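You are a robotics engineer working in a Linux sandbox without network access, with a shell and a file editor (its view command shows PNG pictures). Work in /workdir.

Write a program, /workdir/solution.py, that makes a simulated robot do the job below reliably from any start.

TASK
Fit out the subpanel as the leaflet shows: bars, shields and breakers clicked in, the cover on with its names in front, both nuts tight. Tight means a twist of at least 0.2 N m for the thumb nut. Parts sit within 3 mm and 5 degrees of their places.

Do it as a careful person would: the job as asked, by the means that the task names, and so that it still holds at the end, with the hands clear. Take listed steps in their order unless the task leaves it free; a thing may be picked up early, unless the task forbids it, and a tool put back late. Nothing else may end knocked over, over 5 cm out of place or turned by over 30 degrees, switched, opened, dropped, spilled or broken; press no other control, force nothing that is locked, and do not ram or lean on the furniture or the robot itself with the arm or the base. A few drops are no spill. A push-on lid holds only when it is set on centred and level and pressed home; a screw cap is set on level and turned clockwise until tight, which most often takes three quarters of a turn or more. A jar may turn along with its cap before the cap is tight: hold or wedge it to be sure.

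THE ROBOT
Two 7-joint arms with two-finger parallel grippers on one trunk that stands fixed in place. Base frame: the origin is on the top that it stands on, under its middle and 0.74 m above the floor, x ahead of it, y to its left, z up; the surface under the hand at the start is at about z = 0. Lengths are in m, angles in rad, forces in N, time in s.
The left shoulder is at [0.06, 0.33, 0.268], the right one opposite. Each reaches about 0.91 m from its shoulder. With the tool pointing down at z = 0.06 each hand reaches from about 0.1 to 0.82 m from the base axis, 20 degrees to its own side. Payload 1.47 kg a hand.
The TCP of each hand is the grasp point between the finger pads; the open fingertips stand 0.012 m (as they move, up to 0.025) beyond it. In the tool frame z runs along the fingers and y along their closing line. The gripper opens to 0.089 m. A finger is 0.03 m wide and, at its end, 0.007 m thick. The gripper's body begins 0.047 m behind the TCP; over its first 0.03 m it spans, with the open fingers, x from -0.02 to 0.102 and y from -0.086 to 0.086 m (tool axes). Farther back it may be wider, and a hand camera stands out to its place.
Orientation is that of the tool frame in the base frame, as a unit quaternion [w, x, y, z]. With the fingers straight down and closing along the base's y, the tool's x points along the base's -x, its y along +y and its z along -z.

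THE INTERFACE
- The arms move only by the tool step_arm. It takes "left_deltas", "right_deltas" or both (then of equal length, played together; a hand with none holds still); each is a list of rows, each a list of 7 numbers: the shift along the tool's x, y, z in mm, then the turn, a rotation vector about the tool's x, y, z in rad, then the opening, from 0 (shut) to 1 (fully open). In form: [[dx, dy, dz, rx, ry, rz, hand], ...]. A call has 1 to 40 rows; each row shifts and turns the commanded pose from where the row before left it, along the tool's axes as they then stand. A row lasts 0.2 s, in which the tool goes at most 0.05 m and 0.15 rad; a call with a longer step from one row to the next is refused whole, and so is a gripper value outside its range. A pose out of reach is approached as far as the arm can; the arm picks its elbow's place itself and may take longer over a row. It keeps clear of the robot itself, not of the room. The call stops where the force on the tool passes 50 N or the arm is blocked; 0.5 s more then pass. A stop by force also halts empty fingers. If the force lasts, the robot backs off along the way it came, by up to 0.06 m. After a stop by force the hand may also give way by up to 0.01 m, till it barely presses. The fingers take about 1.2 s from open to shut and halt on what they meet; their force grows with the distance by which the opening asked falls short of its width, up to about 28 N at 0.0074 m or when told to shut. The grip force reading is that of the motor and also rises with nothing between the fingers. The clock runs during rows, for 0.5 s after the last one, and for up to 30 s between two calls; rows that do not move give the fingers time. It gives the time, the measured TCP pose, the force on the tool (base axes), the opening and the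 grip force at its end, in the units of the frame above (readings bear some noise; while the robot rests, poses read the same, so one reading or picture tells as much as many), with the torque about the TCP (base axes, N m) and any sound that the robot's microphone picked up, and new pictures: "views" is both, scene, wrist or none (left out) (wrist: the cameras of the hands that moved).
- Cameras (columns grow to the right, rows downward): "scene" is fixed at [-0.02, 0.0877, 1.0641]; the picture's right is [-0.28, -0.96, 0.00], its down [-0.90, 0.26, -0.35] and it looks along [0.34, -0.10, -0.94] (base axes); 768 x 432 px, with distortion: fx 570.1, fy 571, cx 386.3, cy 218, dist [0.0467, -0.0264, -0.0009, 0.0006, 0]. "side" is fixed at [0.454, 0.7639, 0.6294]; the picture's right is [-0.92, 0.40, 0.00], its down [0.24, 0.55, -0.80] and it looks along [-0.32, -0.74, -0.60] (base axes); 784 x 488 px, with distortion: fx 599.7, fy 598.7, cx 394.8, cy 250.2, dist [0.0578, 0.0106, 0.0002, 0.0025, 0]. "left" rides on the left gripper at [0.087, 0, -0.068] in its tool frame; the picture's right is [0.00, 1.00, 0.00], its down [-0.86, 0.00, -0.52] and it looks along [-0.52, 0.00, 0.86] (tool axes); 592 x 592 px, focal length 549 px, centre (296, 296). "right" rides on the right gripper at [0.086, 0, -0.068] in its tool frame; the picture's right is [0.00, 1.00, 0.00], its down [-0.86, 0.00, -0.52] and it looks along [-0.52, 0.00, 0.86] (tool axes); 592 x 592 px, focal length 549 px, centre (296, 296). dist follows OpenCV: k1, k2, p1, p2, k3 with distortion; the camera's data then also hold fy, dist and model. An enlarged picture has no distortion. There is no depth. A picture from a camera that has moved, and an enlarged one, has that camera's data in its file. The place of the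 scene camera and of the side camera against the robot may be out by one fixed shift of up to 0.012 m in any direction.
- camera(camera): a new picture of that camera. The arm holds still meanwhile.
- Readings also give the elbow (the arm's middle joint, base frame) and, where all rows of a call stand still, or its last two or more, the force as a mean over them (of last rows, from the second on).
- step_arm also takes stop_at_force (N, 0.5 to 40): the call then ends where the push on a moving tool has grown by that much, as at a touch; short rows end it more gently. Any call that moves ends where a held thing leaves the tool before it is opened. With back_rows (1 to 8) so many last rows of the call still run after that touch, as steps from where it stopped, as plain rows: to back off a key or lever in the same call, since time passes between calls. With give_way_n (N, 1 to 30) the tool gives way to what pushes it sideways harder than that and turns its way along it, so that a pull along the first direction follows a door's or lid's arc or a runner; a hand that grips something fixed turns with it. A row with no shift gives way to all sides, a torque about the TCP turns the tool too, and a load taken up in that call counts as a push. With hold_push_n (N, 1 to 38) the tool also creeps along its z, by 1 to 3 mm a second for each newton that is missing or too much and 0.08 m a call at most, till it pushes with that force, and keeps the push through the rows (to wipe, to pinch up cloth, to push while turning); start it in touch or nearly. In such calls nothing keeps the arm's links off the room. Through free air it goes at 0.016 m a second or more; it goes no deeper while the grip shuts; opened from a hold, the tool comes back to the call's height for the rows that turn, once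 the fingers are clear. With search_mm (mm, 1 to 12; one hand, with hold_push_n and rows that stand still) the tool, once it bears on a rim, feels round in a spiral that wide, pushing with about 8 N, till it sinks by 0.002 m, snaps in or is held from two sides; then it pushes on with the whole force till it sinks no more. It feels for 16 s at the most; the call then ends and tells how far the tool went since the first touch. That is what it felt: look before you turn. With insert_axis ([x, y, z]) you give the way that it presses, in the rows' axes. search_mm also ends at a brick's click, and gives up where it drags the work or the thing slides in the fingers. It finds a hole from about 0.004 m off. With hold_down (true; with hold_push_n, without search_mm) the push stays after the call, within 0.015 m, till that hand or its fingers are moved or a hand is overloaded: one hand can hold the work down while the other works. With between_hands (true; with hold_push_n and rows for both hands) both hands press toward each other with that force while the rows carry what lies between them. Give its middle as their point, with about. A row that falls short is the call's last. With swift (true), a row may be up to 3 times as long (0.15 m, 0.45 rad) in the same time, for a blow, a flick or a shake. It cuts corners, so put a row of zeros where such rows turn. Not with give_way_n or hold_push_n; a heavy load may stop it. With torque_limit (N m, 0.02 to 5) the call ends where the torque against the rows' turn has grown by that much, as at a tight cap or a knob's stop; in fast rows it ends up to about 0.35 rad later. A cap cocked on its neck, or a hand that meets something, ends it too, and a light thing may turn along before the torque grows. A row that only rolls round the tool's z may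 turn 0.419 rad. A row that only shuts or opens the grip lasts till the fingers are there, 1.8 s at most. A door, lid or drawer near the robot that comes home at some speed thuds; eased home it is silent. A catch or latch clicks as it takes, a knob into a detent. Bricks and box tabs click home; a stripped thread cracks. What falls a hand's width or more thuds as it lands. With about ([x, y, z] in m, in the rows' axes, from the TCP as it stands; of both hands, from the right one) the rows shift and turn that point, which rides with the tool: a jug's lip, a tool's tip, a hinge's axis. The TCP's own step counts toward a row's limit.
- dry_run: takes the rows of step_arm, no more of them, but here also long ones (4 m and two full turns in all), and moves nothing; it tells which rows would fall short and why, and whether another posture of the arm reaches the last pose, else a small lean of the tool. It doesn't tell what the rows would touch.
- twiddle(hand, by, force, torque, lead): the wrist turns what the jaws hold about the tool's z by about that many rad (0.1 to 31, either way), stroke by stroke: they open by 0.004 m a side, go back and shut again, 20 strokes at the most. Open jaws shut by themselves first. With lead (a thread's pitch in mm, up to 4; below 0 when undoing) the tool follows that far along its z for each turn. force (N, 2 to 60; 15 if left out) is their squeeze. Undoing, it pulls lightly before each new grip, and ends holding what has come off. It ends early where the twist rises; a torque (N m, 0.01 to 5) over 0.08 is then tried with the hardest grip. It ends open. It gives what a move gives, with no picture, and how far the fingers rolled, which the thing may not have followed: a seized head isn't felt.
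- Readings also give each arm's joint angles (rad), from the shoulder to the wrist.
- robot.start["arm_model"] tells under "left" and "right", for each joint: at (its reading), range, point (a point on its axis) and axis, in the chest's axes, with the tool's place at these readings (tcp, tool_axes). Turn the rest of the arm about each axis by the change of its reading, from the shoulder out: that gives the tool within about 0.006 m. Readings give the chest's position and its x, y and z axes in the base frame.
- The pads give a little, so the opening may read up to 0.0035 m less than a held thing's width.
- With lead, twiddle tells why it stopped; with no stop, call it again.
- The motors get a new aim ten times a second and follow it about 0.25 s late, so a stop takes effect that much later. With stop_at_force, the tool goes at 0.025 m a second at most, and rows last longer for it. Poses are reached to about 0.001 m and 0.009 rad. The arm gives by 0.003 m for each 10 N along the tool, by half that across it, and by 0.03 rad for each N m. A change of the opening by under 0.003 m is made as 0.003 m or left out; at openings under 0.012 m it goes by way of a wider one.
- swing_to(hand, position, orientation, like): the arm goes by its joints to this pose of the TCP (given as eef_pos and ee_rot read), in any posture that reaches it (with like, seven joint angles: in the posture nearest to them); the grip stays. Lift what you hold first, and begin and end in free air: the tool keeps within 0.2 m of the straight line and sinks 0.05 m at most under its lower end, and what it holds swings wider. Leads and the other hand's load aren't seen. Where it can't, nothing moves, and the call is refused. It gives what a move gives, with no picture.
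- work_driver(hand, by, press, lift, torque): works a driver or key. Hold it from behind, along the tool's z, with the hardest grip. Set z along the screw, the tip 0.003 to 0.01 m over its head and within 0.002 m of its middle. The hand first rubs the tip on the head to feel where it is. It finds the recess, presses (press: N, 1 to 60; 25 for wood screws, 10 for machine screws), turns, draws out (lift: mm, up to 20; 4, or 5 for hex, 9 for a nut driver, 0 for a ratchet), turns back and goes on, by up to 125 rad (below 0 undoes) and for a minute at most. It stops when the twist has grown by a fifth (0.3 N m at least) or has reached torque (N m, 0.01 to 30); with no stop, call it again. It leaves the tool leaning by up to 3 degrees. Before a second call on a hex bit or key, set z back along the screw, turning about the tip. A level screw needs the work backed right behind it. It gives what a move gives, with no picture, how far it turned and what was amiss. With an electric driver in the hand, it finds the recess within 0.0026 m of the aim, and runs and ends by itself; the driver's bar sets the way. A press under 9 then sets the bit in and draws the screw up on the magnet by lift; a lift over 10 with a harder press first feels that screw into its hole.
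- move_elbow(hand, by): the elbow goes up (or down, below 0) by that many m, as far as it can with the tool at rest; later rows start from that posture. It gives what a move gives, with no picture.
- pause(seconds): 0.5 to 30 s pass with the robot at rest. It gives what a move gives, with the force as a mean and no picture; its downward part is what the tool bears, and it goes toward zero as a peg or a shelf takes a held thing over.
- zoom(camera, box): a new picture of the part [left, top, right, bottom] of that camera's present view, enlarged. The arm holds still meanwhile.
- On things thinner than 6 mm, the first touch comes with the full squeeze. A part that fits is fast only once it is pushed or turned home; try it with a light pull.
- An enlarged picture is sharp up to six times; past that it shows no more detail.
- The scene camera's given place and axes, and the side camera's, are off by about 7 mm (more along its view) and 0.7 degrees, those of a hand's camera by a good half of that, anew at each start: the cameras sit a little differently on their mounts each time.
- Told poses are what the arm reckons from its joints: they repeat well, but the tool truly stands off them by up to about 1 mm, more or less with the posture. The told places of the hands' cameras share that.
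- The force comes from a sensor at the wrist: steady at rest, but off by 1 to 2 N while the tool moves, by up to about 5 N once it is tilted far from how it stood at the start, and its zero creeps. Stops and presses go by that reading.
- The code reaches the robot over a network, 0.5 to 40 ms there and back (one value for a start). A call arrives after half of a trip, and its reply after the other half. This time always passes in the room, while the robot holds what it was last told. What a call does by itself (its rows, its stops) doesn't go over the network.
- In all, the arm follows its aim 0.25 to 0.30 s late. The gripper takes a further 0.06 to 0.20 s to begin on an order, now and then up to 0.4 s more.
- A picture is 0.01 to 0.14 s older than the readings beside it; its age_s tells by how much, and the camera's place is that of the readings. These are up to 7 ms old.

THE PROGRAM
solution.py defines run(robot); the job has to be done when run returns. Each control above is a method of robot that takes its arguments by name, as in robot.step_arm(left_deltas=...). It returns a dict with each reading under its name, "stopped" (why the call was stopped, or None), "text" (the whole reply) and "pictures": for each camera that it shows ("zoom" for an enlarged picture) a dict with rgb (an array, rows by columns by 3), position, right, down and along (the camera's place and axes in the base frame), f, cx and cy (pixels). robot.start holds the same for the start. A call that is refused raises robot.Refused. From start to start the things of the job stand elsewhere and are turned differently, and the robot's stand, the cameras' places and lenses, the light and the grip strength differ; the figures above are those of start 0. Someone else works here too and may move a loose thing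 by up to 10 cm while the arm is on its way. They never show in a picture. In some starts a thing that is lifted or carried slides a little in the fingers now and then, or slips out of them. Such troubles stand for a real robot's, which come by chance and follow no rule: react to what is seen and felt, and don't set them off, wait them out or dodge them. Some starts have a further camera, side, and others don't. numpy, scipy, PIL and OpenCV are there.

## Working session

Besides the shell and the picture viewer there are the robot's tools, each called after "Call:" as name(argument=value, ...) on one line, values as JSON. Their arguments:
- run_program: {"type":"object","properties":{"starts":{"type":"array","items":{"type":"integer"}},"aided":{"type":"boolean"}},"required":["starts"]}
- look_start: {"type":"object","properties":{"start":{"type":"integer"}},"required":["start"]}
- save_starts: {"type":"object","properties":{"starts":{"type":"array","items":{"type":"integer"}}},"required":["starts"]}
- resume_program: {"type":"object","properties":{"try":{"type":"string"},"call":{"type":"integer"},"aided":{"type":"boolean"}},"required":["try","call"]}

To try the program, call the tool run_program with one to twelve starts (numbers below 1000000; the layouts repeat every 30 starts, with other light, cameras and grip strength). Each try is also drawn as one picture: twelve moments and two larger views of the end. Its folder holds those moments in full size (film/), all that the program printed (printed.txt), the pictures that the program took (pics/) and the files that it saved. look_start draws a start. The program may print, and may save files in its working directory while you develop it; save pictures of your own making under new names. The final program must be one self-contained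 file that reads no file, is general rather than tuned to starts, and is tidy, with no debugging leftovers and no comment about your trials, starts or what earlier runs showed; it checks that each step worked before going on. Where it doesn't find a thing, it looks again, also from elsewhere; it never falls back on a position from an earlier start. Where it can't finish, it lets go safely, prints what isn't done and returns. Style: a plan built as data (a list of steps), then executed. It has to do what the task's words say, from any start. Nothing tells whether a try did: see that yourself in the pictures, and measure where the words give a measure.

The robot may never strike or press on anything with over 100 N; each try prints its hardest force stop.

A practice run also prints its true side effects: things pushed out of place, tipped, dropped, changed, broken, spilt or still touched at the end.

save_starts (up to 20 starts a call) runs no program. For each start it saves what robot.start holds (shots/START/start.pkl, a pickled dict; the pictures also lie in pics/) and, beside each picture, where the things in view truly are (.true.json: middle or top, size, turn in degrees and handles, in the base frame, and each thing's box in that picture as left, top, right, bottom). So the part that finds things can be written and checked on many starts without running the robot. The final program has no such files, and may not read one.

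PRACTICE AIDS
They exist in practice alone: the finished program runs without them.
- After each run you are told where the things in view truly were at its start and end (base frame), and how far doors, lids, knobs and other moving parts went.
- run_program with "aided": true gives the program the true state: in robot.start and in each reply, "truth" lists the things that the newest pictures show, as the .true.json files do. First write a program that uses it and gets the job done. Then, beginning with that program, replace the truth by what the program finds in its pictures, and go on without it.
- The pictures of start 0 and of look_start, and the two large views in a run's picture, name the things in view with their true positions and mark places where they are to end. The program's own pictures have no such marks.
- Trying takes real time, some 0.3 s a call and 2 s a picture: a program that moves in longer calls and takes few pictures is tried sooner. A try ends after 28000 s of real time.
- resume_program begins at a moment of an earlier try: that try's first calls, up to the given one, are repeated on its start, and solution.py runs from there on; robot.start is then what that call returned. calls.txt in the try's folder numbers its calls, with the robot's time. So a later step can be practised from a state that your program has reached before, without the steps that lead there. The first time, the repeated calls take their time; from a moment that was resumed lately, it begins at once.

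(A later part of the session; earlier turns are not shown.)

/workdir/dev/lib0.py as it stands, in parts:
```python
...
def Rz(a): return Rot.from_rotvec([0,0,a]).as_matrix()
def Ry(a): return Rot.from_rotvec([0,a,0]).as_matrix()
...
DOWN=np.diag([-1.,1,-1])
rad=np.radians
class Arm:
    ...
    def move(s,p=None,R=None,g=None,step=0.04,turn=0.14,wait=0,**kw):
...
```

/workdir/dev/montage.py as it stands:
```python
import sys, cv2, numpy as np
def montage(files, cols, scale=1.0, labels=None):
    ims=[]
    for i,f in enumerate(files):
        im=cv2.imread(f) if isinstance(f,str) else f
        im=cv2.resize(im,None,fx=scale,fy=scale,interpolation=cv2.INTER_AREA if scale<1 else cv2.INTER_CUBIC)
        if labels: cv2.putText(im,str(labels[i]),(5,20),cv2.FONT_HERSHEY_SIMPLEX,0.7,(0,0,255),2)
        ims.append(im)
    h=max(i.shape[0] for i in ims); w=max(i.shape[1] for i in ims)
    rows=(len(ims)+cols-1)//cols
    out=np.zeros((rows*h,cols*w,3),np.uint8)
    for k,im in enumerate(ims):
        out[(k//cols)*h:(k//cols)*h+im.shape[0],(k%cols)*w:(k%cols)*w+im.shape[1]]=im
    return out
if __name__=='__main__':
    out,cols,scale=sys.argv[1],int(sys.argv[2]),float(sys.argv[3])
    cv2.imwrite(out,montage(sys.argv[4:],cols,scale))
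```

View /workdir/view/a.jpg

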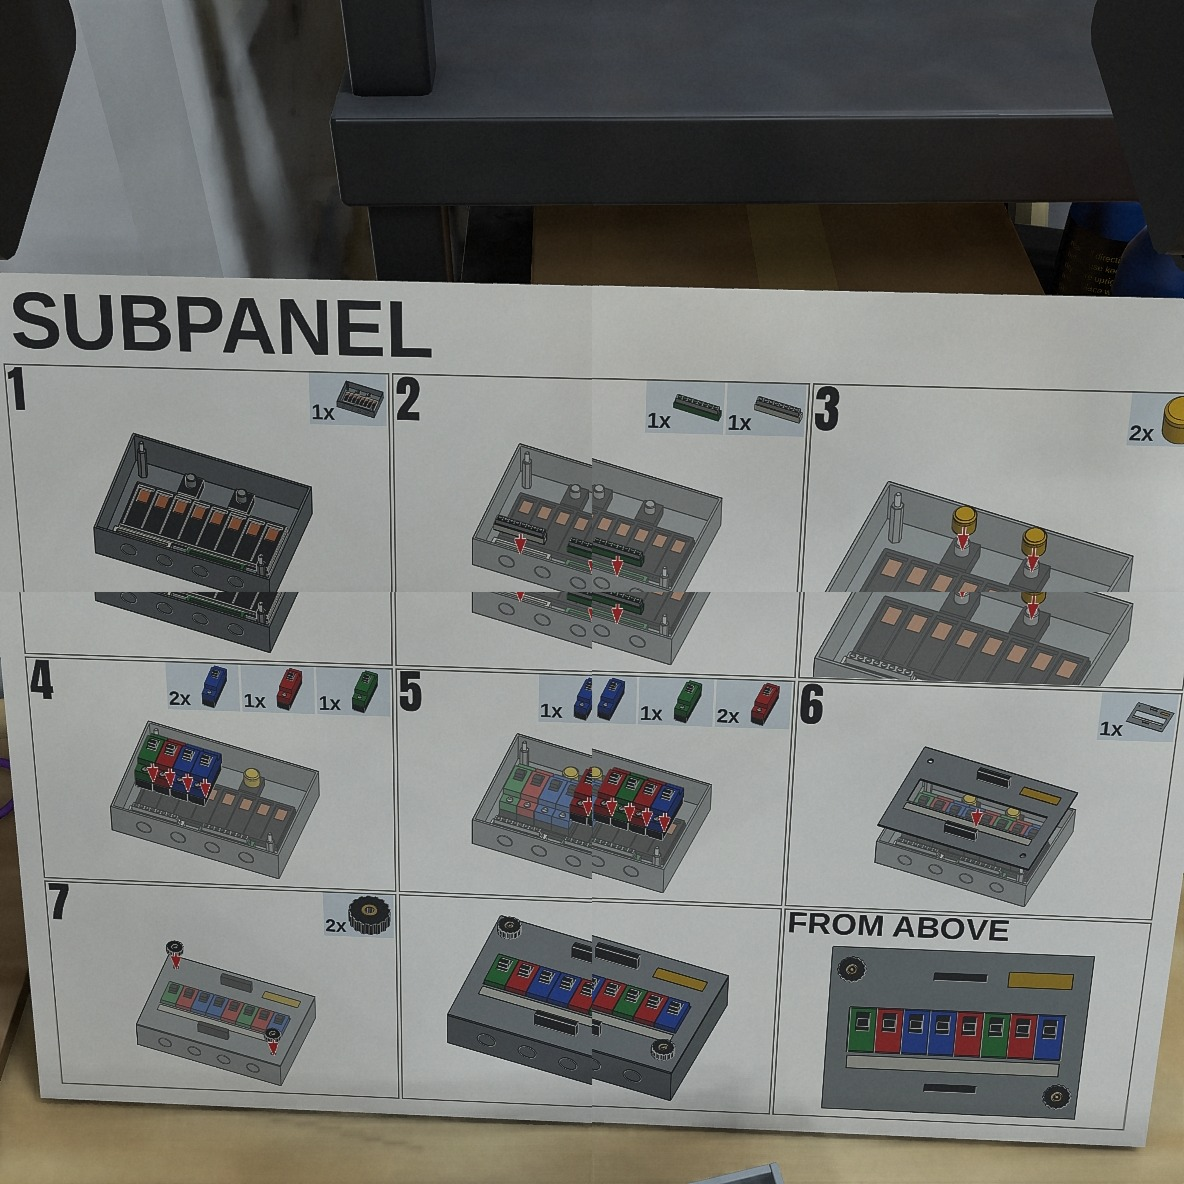

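```bash
cd /workdir; cat > dev/geo.py <<'E'
import numpy as np, cv2, pickle, json
def project(c,P):
    P=np.asarray(P,float)-c['position']
    z=P@np.asarray(c['along']); x=P@np.asarray(c['right'])/z; y=P@np.asarray(c['down'])/z
    if c.get('dist') is not None:
        k1,k2,p1,p2,k3=c['dist']; r2=x*x+y*y; k=1+r2*(k1+r2*(k2+r2*k3))
        x,y=x*k+2*p1*x*y+p2*(r2+2*x*x),y*k+p1*(r2+2*y*y)+2*p2*x*y
    return np.stack([c['cx']+c['f']*x,c['cy']+c.get('fy',c['f'])*y],-1)
def plane(c,o,u,v,w,h):
    i,j=np.meshgrid(np.arange(w),np.arange(h))
    P=np.asarray(o)+i[...,None]*np.asarray(u)+j[...,None]*np.asarray(v)
    uv=(project(c,P)-0.5).astype(np.float32)
    return cv2.remap(c['rgb'],uv[...,0],uv[...,1],cv2.INTER_LINEAR)
def start(s): return pickle.load(open(f'/workdir/shots/{s}/start.pkl','rb'))
def truth(s):
    th={}
    for c in ['scene','side','left','right']:
        try: d=json.load(open(f'/workdir/shots/{s}/pics/000_{c}.true.json'))
        except: continue
        for t in d['things']: th[(t['name'],tuple(t['centre']))]=t
    return list(th.values())
def pic(path):
    path=path.replace('.png','')
    c=json.load(open(path+'.json'))
    for k in ('position','right','down','along'): c[k]=np.array(c[k])
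    c['rgb']=cv2.imread(path+'.png')[...,::-1].copy(); return c
E
python3 - <<'E'
import sys; sys.path.insert(0,'dev')
from montage import *; from geo import *
ims=[];lab=[]
for s in range(30):
    d=start(s); T=truth(s)
    cov=[t for t in T if t['name']=='panel cover'][0]
    a=np.radians(cov['yaw']+90); ex=np.array([np.cos(a),np.sin(a),0]); ey=np.array([-np.sin(a),np.cos(a),0])
    o=np.array(cov['centre'])*[1,1,0]+ex*0.13-ey*0.47
    up=ex*np.cos(0.8)+np.array([0,0,1])*np.sin(0.8)
    row=[]
    for cam in ['side']:
        c=d['pictures'].get(cam)
        if c is None: print('no side',s); continue
        im=plane(c,o+ey*0.3+up*0.16,-ey*0.001,-up*0.001,300,170)
        row.append(im[...,::-1])
    ims.append(np.hstack(row)); lab.append(s)
    rel=lambda t:((np.array(t['centre'])-cov['centre'])@ex*1000).round(),
    b=[t for t in T if t['name']=='subpanel box'][0]; sh=sorted([t for t in T if t['name']=='lug shield'],key=lambda t:-t['centre'][1])[0]
    f=lambda t:[int((np.array(t['centre'])-cov['centre'])@e*1000) for e in (ex,ey)]
    print(s,f(b),f(sh),b['foot_top_z'],d['left_eef_pos'],d['right_eef_pos'],d['arm_model']['left']['point'][0],d['chest position'],d['pictures']['scene']['model'],d['pictures']['left']['f'],d['pictures']['left']['rgb'].shape,'dist' in d['pictures']['left'])
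cv2.imwrite('view/a.jpg',montage(ims,5,1,lab))
E
```

```text
0 [-5, -257] [-122, -472] [0.0, 0.072] [0.3899, 0.0364, 0.334] [0.3957, -0.3588, 0.2901] [0.06, 0.33, 0.0] [0.0, -0.0001, 0.268] radial 548.8 (592, 592, 3) False
1 [-66, -295] [-197, -519] [0.0, 0.072] [0.556, 0.0093, 0.2535] [0.4301, -0.4065, 0.2562] [0.06, 0.33, 0.0] [-0.0001, -0.0001, 0.2681] radial 548.8 (592, 592, 3) False
2 [-17, -293] [-177, -478] [0.0, 0.072] [0.4244, 0.1844, 0.2518] [0.4383, -0.1472, 0.2729] [0.06, 0.33, 0.0] [0.0001, -0.0, 0.268] radial 548.8 (592, 592, 3) False
3 [-102, -296] [-158, -489] [0.0, 0.072] [0.4606, 0.045, 0.247] [0.3754, -0.3846, 0.347] [0.06, 0.33, 0.0] [-0.0, -0.0, 0.268] radial 548.8 (592, 592, 3) False
4 [-40, -285] [-101, -489] [0.0, 0.072] [0.4628, -0.0034, 0.3114] [0.4458, -0.4518, 0.3388] [0.06, 0.33, 0.0] [-0.0001, 0.0001, 0.2679] radial 548.8 (592, 592, 3) False
5 [-73, -261] [-127, -490] [0.0, 0.072] [0.3907, 0.0275, 0.3281] [0.3794, -0.2644, 0.289] [0.06, 0.33, 0.0] [-0.0, 0.0002, 0.268] radial 548.8 (592, 592, 3) False
6 [-58, -280] [-112, -461] [0.0, 0.072] [0.3873, 0.0583, 0.3086] [0.3741, -0.2723, 0.3453] [0.06, 0.33, 0.0] [-0.0001, 0.0, 0.2679] radial 548.8 (592, 592, 3) False
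7 [-16, -237] [-116, -482] [0.0, 0.072] [0.3724, 0.122, 0.3132] [0.3834, -0.2591, 0.2881] [0.06, 0.33, 0.0] [-0.0001, -0.0001, 0.2681] radial 548.8 (592, 592, 3) False
8 [-70, -291] [-147, -512] [0.0, 0.072] [0.4627, 0.0116, 0.286] [0.4637, -0.4733, 0.3492] [0.06, 0.33, 0.0] [0.0, 0.0001, 0.2681] radial 548.8 (592, 592, 3) False
9 [-40, -283] [-114, -493] [0.0, 0.072] [0.4613, -0.0345, 0.2263] [0.0685, -0.7304, 0.3336] [0.06, 0.33, 0.0] [-0.0001, -0.0, 0.2683] radial 548.8 (592, 592, 3) False
10 [-65, -318] [-135, -518] [0.0, 0.072] [0.461, 0.0376, 0.226] [0.4459, -0.4509, 0.2764] [0.06, 0.33, 0.0] [0.0, 0.0, 0.268] radial 548.8 (592, 592, 3) False
11 [-19, -293] [-139, -490] [0.0, 0.072] [0.3601, 0.1539, 0.344] [0.4168, -0.2019, 0.2981] [0.06, 0.33, 0.0] [0.0001, -0.0002, 0.2681] radial 548.8 (592, 592, 3) False
12 [-41, -293] [-174, -509] [0.0, 0.072] [0.4593, 0.055, 0.227] [0.3504, -0.3022, 0.3306] [0.06, 0.33, 0.0] [0.0001, -0.0001, 0.268] radial 548.8 (592, 592, 3) False
13 [-36, -273] [-139, -521] [0.0, 0.072] [0.4626, -0.0004, 0.3008] [0.3549, -0.2975, 0.3487] [0.06, 0.33, 0.0] [-0.0, 0.0, 0.2681] radial 548.8 (592, 592, 3) False
14 [-71, -266] [-168, -492] [0.0, 0.072] [0.3878, 0.0505, 0.2818] [0.4821, -0.3919, 0.2946] [0.06, 0.33, 0.0] [-0.0002, 0.0002, 0.2679] radial 548.8 (592, 592, 3) False
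15 [-63, -286] [-154, -528] [0.0, 0.072] [0.3603, 0.1534, 0.3171] [0.4247, -0.1837, 0.2558] [0.06, 0.33, 0.0] [0.0, -0.0001, 0.2681] radial 548.8 (592, 592, 3) False
16 [-63, -297] [-178, -544] [0.0, 0.072] [0.4442, 0.1295, 0.2608] [0.3869, -0.2538, 0.2954] [0.06, 0.33, 0.0] [0.0, -0.0, 0.2681] radial 548.8 (592, 592, 3) False
17 [-149, -345] [-239, -539] [0.0, 0.072] [0.4592, -0.0657, 0.2266] [0.3485, -0.4944, 0.3346] [0.06, 0.33, 0.0] [-0.0, -0.0, 0.2681] radial 548.8 (592, 592, 3) False
18 [-61, -297] [-96, -492] [0.0, 0.072] [0.5186, 0.0338, 0.3229] [0.4319, -0.4798, 0.3506] [0.06, 0.33, 0.0] [-0.0001, -0.0002, 0.268] radial 548.8 (592, 592, 3) False
19 [-4, -271] [-115, -446] [0.0, 0.072] [0.4603, 0.0405, 0.2487] [0.45, -0.4253, 0.3142] [0.06, 0.33, 0.0] [-0.0001, 0.0001, 0.268] radial 548.8 (592, 592, 3) False
20 [7, -303] [-93, -507] [0.0, 0.072] [0.4597, 0.0519, 0.3504] [0.3722, -0.275, 0.3076] [0.06, 0.33, 0.0] [0.0001, -0.0, 0.2682] radial 548.8 (592, 592, 3) False
21 [-33, -247] [-177, -480] [0.0, 0.072] [0.369, 0.1311, 0.3347] [0.4159, -0.2034, 0.3211] [0.06, 0.33, 0.0] [0.0001, -0.0001, 0.268] radial 548.8 (592, 592, 3) False
22 [-136, -320] [-221, -480] [0.0, 0.072] [0.4616, -0.0386, 0.2266] [0.4157, -0.4396, 0.2954] [0.06, 0.33, 0.0] [-0.0, -0.0, 0.2679] radial 548.8 (592, 592, 3) False
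23 [-56, -285] [-170, -506] [0.0, 0.072] [0.4629, -0.009, 0.3379] [0.4425, -0.4382, 0.2841] [0.06, 0.33, 0.0] [-0.0001, -0.0, 0.2681] radial 548.8 (592, 592, 3) False
24 [-29, -269] [-125, -511] [0.0, 0.072] [0.4635, -0.0022, 0.3553] [0.4194, -0.4106, 0.3406] [0.06, 0.33, 0.0] [-0.0002, -0.0001, 0.268] radial 548.8 (592, 592, 3) False
25 [-36, -273] [-155, -479] [0.0, 0.072] [0.4969, 0.0012, 0.3265] [0.4373, -0.4552, 0.3115] [0.06, 0.33, 0.0] [0.0001, -0.0001, 0.268] radial 548.8 (592, 592, 3) False
26 [-7, -285] [-164, -538] [0.0, 0.072] [0.4622, 0.0009, 0.2523] [0.4461, -0.4603, 0.2681] [0.06, 0.33, 0.0] [-0.0001, -0.0001, 0.268] radial 548.8 (592, 592, 3) False
27 [-26, -294] [-152, -492] [0.0, 0.072] [0.3512, 0.1729, 0.3406] [0.4105, -0.214, 0.3056] [0.06, 0.33, 0.0] [0.0001, 0.0001, 0.268] radial 548.8 (592, 592, 3) False
28 [-85, -286] [-170, -511] [0.0, 0.072] [0.3841, -0.0751, 0.3017] [0.3558, -0.5292, 0.3557] [0.06, 0.33, 0.0] [-0.0, -0.0001, 0.2682] radial 548.8 (592, 592, 3) False
29 [-19, -268] [-150, -484] [0.0, 0.072] [0.4623, 0.023, 0.3214] [0.4091, -0.4165, 0.282] [0.06, 0.33, 0.0] [-0.0, -0.0001, 0.268] radial 548.8 (592, 592, 3) False
```

View /workdir/view/a.jpg

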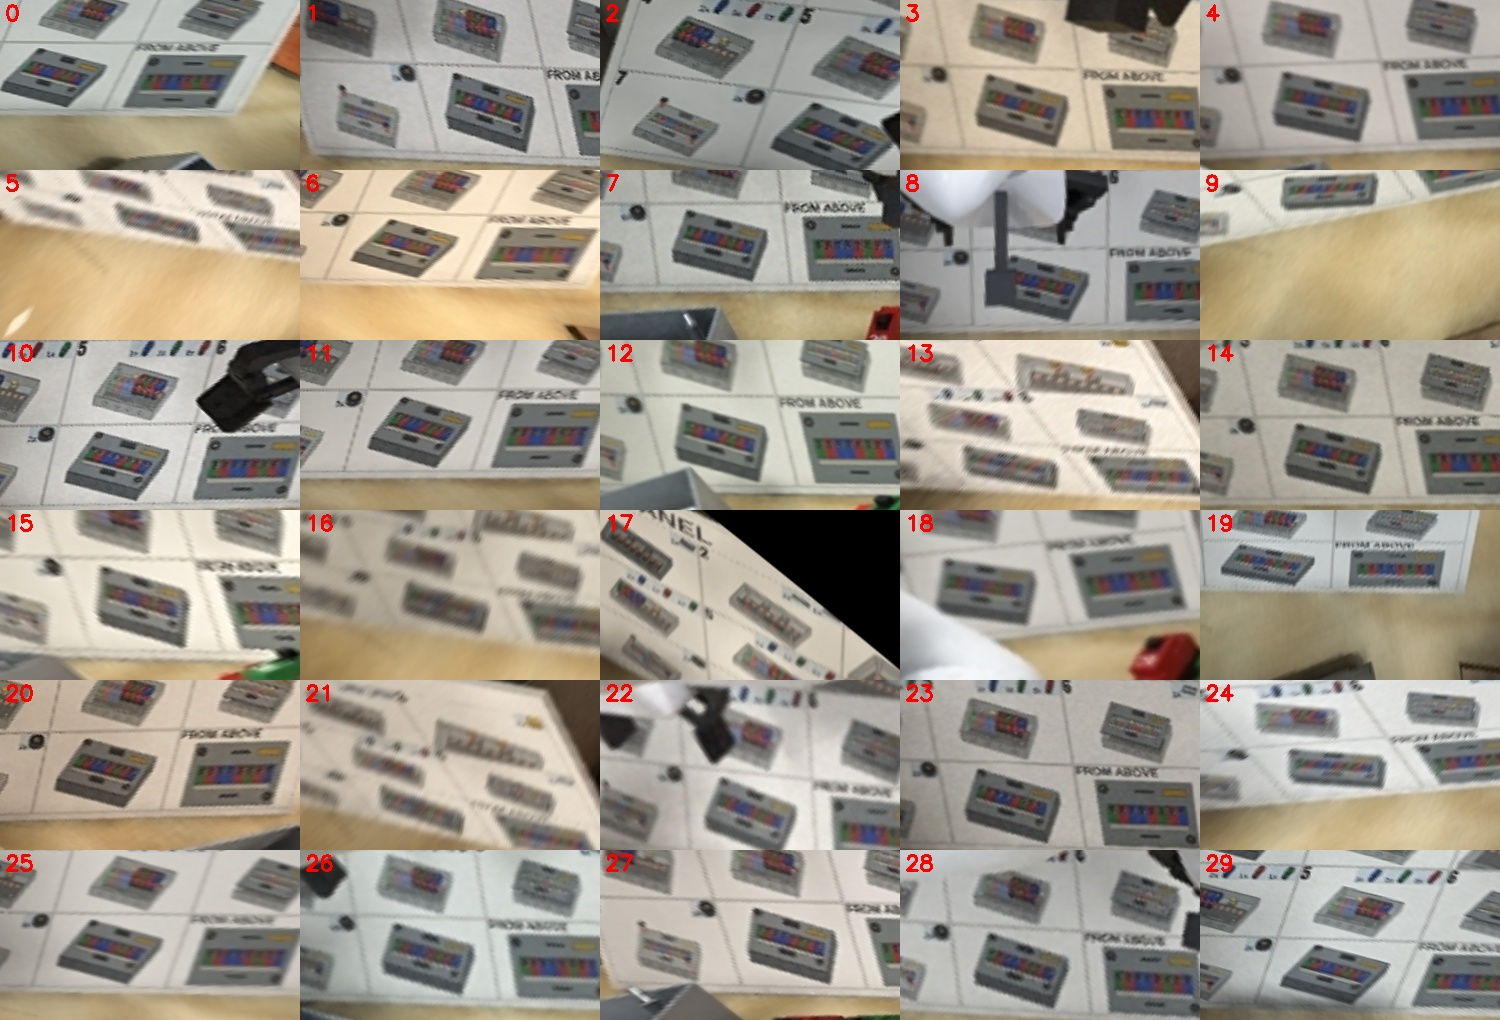

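```bash
cd /workdir; cat >> dev/lib0.py <<'E'
CAM=np.array([0.0868,0,-0.0683]); ALONG=np.array([-0.517,0,0.856])
def look(arm,pt,dist,yaw,pitch=31.1,shot=True):
    R=Rz(rad(yaw))@Ry(rad(pitch))@DOWN
    p=np.array(pt)-R@ALONG*dist-R@CAM
    arm.move(p,R)
    if shot: return arm.r.camera(camera=arm.n)
E
cat dev/lib0.py > solution.py; cat >> solution.py <<'E'
def run(robot):
    L=Arm(robot,'left'); R=Arm(robot,'right')
    box=[0.326,0.021,0.02]
    def quad(n):
        for b in [(20,20,320,320),(272,20,572,320),(20,272,320,572),(272,272,572,572)]:
            robot.zoom(camera=n,box=list(b))
    look(L,box,0.36,0); quad('left')
    look(L,box,0.36,0,0); quad('left')
    look(L,box,0.36,90,0); quad('left')
    look(L,box,0.36,180,0); quad('left')
    look(L,box,0.36,270,0); quad('left')
    look(L,box,0.36,180,0,False)
    cov=[0.345,0.278,0.03]
    look(L,cov,0.36,180,0); quad('left')
    look(L,cov,0.36,90,0); quad('left')
    look(L,cov,0.36,0); quad('left')
    look(L,cov,0.36,0,-15); quad('left')
    bar=[0.195,0.29,0.02]
    look(L,bar,0.26,90,20)
    look(L,bar,0.24,180,0);quad('left')
    look(L,bar,0.24,180,-25);quad('left')
    br=[0.33,-0.27,0.03]
    look(R,br,0.36,0); quad('right')
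    look(R,br,0.36,0,0); quad('right')
    look(R,br,0.36,90,0); quad('right')
    look(R,br,0.36,180,0); quad('right')
    look(R,br,0.36,270,0); quad('right')
    look(R,[0.2,-0.28,0.02],0.22,180,0); quad('right')
    look(R,[0.38,-0.172,0.03],0.22,90); quad('right')
E
```

```text
(no output)
```

Call:
run_program(starts=[0], aided=true)

```text
start 0: the program ran to its end; ended at 54 s after 111 calls; force stops 0; side effects: none; picture: runs/004_start0/film.png
truly, at the start (base frame, m): subpanel box middle [0.326, 0.021, 0.036], turned 13.0 degrees; panel cover middle [0.345, 0.278, 0.037], turned -93.0 degrees; neutral bar middle [0.187, 0.237, 0.015], turned 97.0 degrees; ground bar middle [0.204, 0.342, 0.02], turned -93.0 degrees; lug shield middle [0.198, -0.187, 0.019], turned -90.0 degrees; lug shield middle [0.198, -0.247, 0.019], turned -90.0 degrees; thirty amp breaker middle [0.393, -0.245, 0.039], turned -90.0 degrees; twenty amp breaker middle [0.281, -0.307, 0.039], turned -90.0 degrees; fifteen amp breaker middle [0.382, -0.373, 0.021], turned 101.0 degrees; fifteen amp breaker middle [0.28, -0.183, 0.039], turned -90.0 degrees; twenty amp breaker middle [0.38, -0.172, 0.021], turned 76.0 degrees; thirty amp breaker middle [0.28, -0.245, 0.039], turned -90.0 degrees; twenty amp breaker middle [0.394, -0.307, 0.039], turned -90.0 degrees; fifteen amp breaker middle [0.281, -0.369, 0.039], turned -90.0 degrees; thumb nut middle [0.199, -0.307, 0.017], turned -90.0 degrees; thumb nut middle [0.199, -0.367, 0.017], turned -90.0 degrees
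truly, at the end (base frame, m): subpanel box middle [0.326, 0.021, 0.036], turned 13.0 degrees; panel cover middle [0.345, 0.278, 0.037], turned -93.0 degrees; neutral bar middle [0.187, 0.237, 0.015], turned 97.0 degrees; ground bar middle [0.204, 0.342, 0.02], turned -93.0 degrees; lug shield middle [0.198, -0.187, 0.019], turned -90.0 degrees; lug shield middle [0.198, -0.247, 0.019], turned -90.0 degrees; thirty amp breaker middle [0.393, -0.245, 0.039], turned -90.0 degrees; twenty amp breaker middle [0.281, -0.307, 0.039], turned -90.0 degrees; fifteen amp breaker middle [0.382, -0.373, 0.021], turned 101.0 degrees; fifteen amp breaker middle [0.28, -0.183, 0.039], turned -90.0 degrees; twenty amp breaker middle [0.38, -0.172, 0.021], turned 76.0 degrees; thirty amp breaker middle [0.28, -0.245, 0.039], turned -90.0 degrees; twenty amp breaker middle [0.394, -0.307, 0.039], turned -90.0 degrees; fifteen amp breaker middle [0.281, -0.369, 0.039], turned -90.0 degrees; thumb nut middle [0.199, -0.307, 0.017], turned -90.0 degrees; thumb nut middle [0.199, -0.367, 0.017], turned -90.0 degrees
one
left t 17.9 goal [0.4443 0.278  0.2699] err [-1.   0.9  0.5] [-0.   -0.23  0.23] F [0.2, -0.1, -0.1] op 0.0889 0.1 q [0.093, -0.305, 0.035, 2.231, 0.01, 1.213, 0.126] None None
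left t 21.1 goal [0.345  0.1787 0.2699] err [-0.6  0.5  0.2] [ 0.16 -0.16  0.16] F [-0.1, 0.2, -0.2] op 0.0889 0.1 q [0.48, -0.532, 0.009, 2.412, 0.0, 1.264, -1.08] None None
left t 24.2 goal [0.3839 0.278  0.2867] err [-0.6  1.1  0.7] [ 0.   -0.14  0.  ] F [0.2, -0.1, 0.2] op 0.0889 0.1 q [0.642, -0.058, -0.518, 1.916, 0.042, 1.813, -3.009] None None
left t 26.4 goal [0.187 0.278 0.236] err [24.1 -0.1  5.8] [-0.01  5.71  0.11] F [0.1, 0.0, -0.1] op 0.0889 0.1 q [0.585, -1.445, -0.079, 2.894, -0.164, 1.555, -2.58] None None
left t 29.7 goal [0.195  0.298  0.1812] err [18.9  0.2  5.2] [0.1  5.77 0.05] F [0.3, 0.0, -0.4] op 0.0889 0.0 q [-0.031, -1.148, -0.215, 2.955, 0.14, 1.464, -1.684] None None
left t 32.8 goal [0.2323 0.29   0.1571] err [16.3  0.   2.2] [-0.11  5.84  0.11] F [0.2, 0.1, 0.2] op 0.0889 0.1 q [-0.379, -1.047, 0.532, 2.904, 0.457, 1.353, -0.244] None None
left t 34.4 goal [0.2867 0.29   0.1285] err [12.9  0.  -3.3] [-0.17  5.96  0.27] F [0.1, 0.4, -0.5] op 0.0889 0.0 q [-0.691, -0.215, 0.787, 2.512, 0.183, 1.333, -0.045] None None
right t 36.0 goal [ 0.3689 -0.27    0.2867] err [0.3 0.4 0.5] [-0.25 -0.25 -0.05] F [0.1, -0.4, -0.3] op 0.0889 0.1 q [-1.162, -0.279, 1.169, 1.957, 0.22, 1.843, 3.065] None None
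right t 37.5 goal [ 0.2307 -0.27    0.2699] err [-0.3  0.3 -0.7] [ 0.34 -0.57  0.11] F [0.6, 0.1, 0.0] op 0.0889 0.0 q [-0.607, -1.347, 0.476, 2.662, 0.483, 1.77, 2.752] None None
right t 40.8 goal [ 0.33   -0.3693  0.2699] err [ 0.  -0.3 -0.3] [ 0.16 -0.    0.  ] F [-0.3, 0.1, -0.5] op 0.0889 0.1 q [-0.335, -0.73, 0.141, 2.532, 0.101, 1.337, 1.319] None None
right t 43.9 goal [ 0.4293 -0.27    0.2699] err [0.3 0.5 0.2] [-0.34 -0.11  0.  ] F [-0.1, 0.1, -0.2] op 0.0889 0.0 q [0.066, -0.347, 0.086, 2.267, 0.024, 1.22, 0.138] None None
right t 47.1 goal [ 0.33   -0.1707  0.2699] err [-0.3  0.2 -0.5] [-0.08 -0.24  0.08] F [0.0, 0.0, -0.1] op 0.0889 0.1 q [0.483, -0.567, 0.044, 2.438, 0.021, 1.269, -1.058] None None
right t 50.3 goal [ 0.2269 -0.28    0.14  ] err [0.2 0.3 0.1] [ 0.34  0.11 -0.23] F [0.1, 0.1, -0.1] op 0.0889 0.2 q [0.094, -1.192, 0.218, 3.084, 0.218, 1.25, 0.11] None None
right t 53.5 goal [ 0.38   -0.1331  0.1467] err [1.  0.1 0.8] [-0.26 -0.18 -0.03] F [0.0, -0.3, 0.0] op 0.0889 0.1 q [-0.984, -0.768, 1.599, 2.199, 0.309, 1.251, 1.929] None None
```

```bash
cd /workdir; head -7 runs/004_start0/printed.txt; ls runs/004_start0/pics/*.png | xargs -n1 basename | grep -v zoom | tr '\n' ' '; cat > dev/q.py <<'E'
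import sys; sys.path.insert(0,'/workdir/dev')
from montage import *
import glob
run,first=sys.argv[1],int(sys.argv[2])
f=[glob.glob(f'/workdir/runs/{run}*/pics/{first+i:03d}_*.png')[0] for i in range(1,5)]
ims=[cv2.imread(x) for x in f]
k=47
ims=[ims[0][:-k,:-k],ims[1][:-k,k:],ims[2][k:,:-k],ims[3][k:,k:]]
cv2.imwrite(sys.argv[3],montage(ims,2),[cv2.IMWRITE_JPEG_QUALITY,92])
E
python3 dev/q.py 004 2 view/a.jpg;  python3 dev/q.py 004 14 view/b.jpg
```

```text
left t 1.5 goal [0.3649 0.021  0.2767] err [0.4 0.3 0.7] [0.17 0.   0.19] F [0.1, 0.1, 0.0] op 0.0889 0.1 q [0.51, 0.211, 0.117, 1.648, 0.288, 1.73, -2.527] None None
left t 3.1 goal [0.2267 0.021  0.2599] err [0.1 0.4 0.2] [ 0.   -0.34  0.11] F [0.2, 0.2, 0.2] op 0.0889 0.1 q [0.674, -0.457, 0.346, 2.36, 0.155, 1.216, -2.208] None None
left t 6.3 goal [ 0.326  -0.0783  0.2599] err [-0.2 -0.2  0.2] [0.08 0.24 0.16] F [0.0, 0.0, 0.0] op 0.0889 0.1 q [0.471, 0.049, 0.532, 1.897, -0.024, 1.204, -0.555] None None
left t 9.5 goal [0.4253 0.021  0.2599] err [0.2 0.6 0.1] [0.   0.   0.34] F [0.0, -0.1, -0.1] op 0.0889 0.0 q [0.328, 0.009, 0.374, 1.939, -0.003, 1.194, 0.707] None None
left t 12.7 goal [0.326  0.1203 0.2599] err [-0.1  0.6  0.6] [-0.16  0.    0.16] F [0.0, 0.0, -0.3] op 0.0889 0.2 q [0.178, -0.52, 0.408, 2.391, 0.213, 1.239, 2.04] None None
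left t 15.9 goal [0.4253 0.021  0.2599] err [ 0.5 -0.2  0.4] [ 0.23 -0.11  0.  ] F [0.3, 0.0, -0.1] op 0.0889 0.0 q [0.325, 0.012, 0.38, 1.934, -0.009, 1.197, 0.709] None None
left t 17.9 goal [0.4443 0.278  0.2699] err [-1.   0.9  0.5] [-0.   -0.23  0.23] F [0.2, -0.1, -0.1] op 0.0889 0.1 q [0.093, -0.305, 0.035, 2.231, 0.01, 1.213, 0.126] None None
000_left.png 000_right.png 000_scene.png 000_side.png 002_left.png 008_left.png 015_left.png 021_left.png 028_left.png 036_left.png 042_left.png 049_left.png 055_left.png 062_left.png 064_left.png 070_left.png 077_right.png 083_right.png 089_right.png 096_right.png 102_right.png 109_right.png 115_right.png 
```

View /workdir/view/a.jpg

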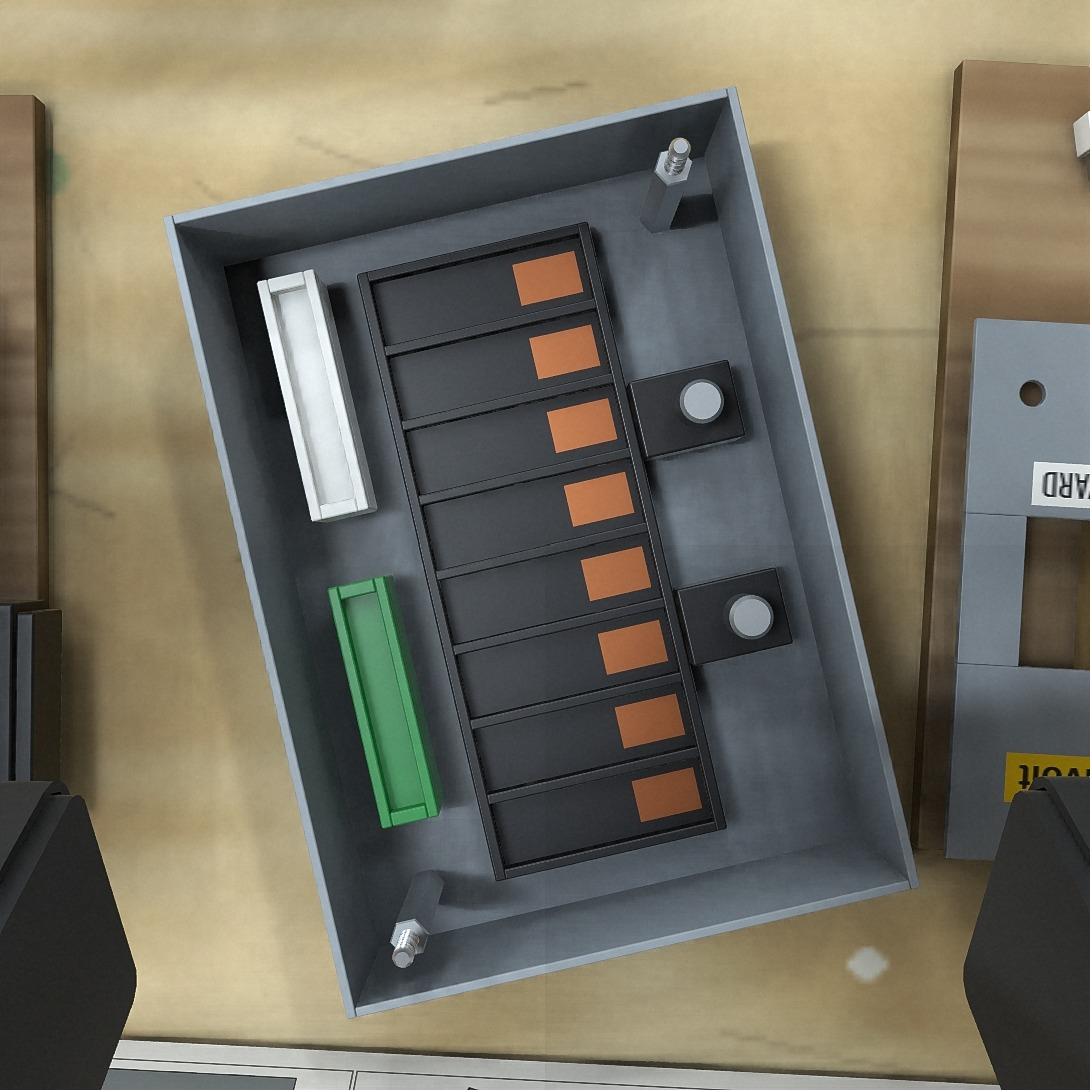

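View /workdir/view/b.jpg

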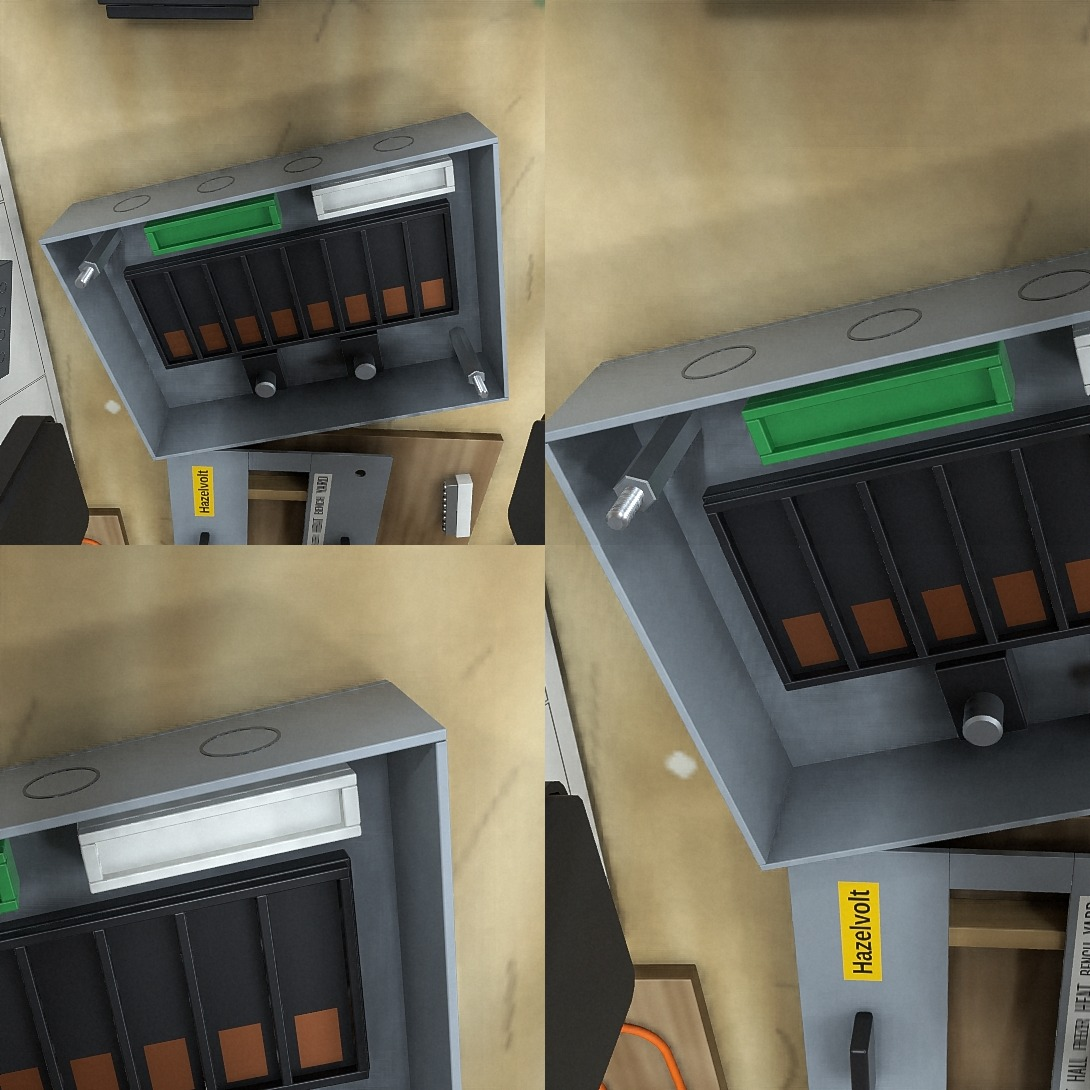

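```bash
cd /workdir; python3 dev/q.py 004 89 view/a.jpg;  python3 dev/montage.py view/b.jpg 3 1 runs/004_start0/pics/{042_left,049_left,062_left,070_left,109_right,115_right}.png
```

```text
(no output)
```

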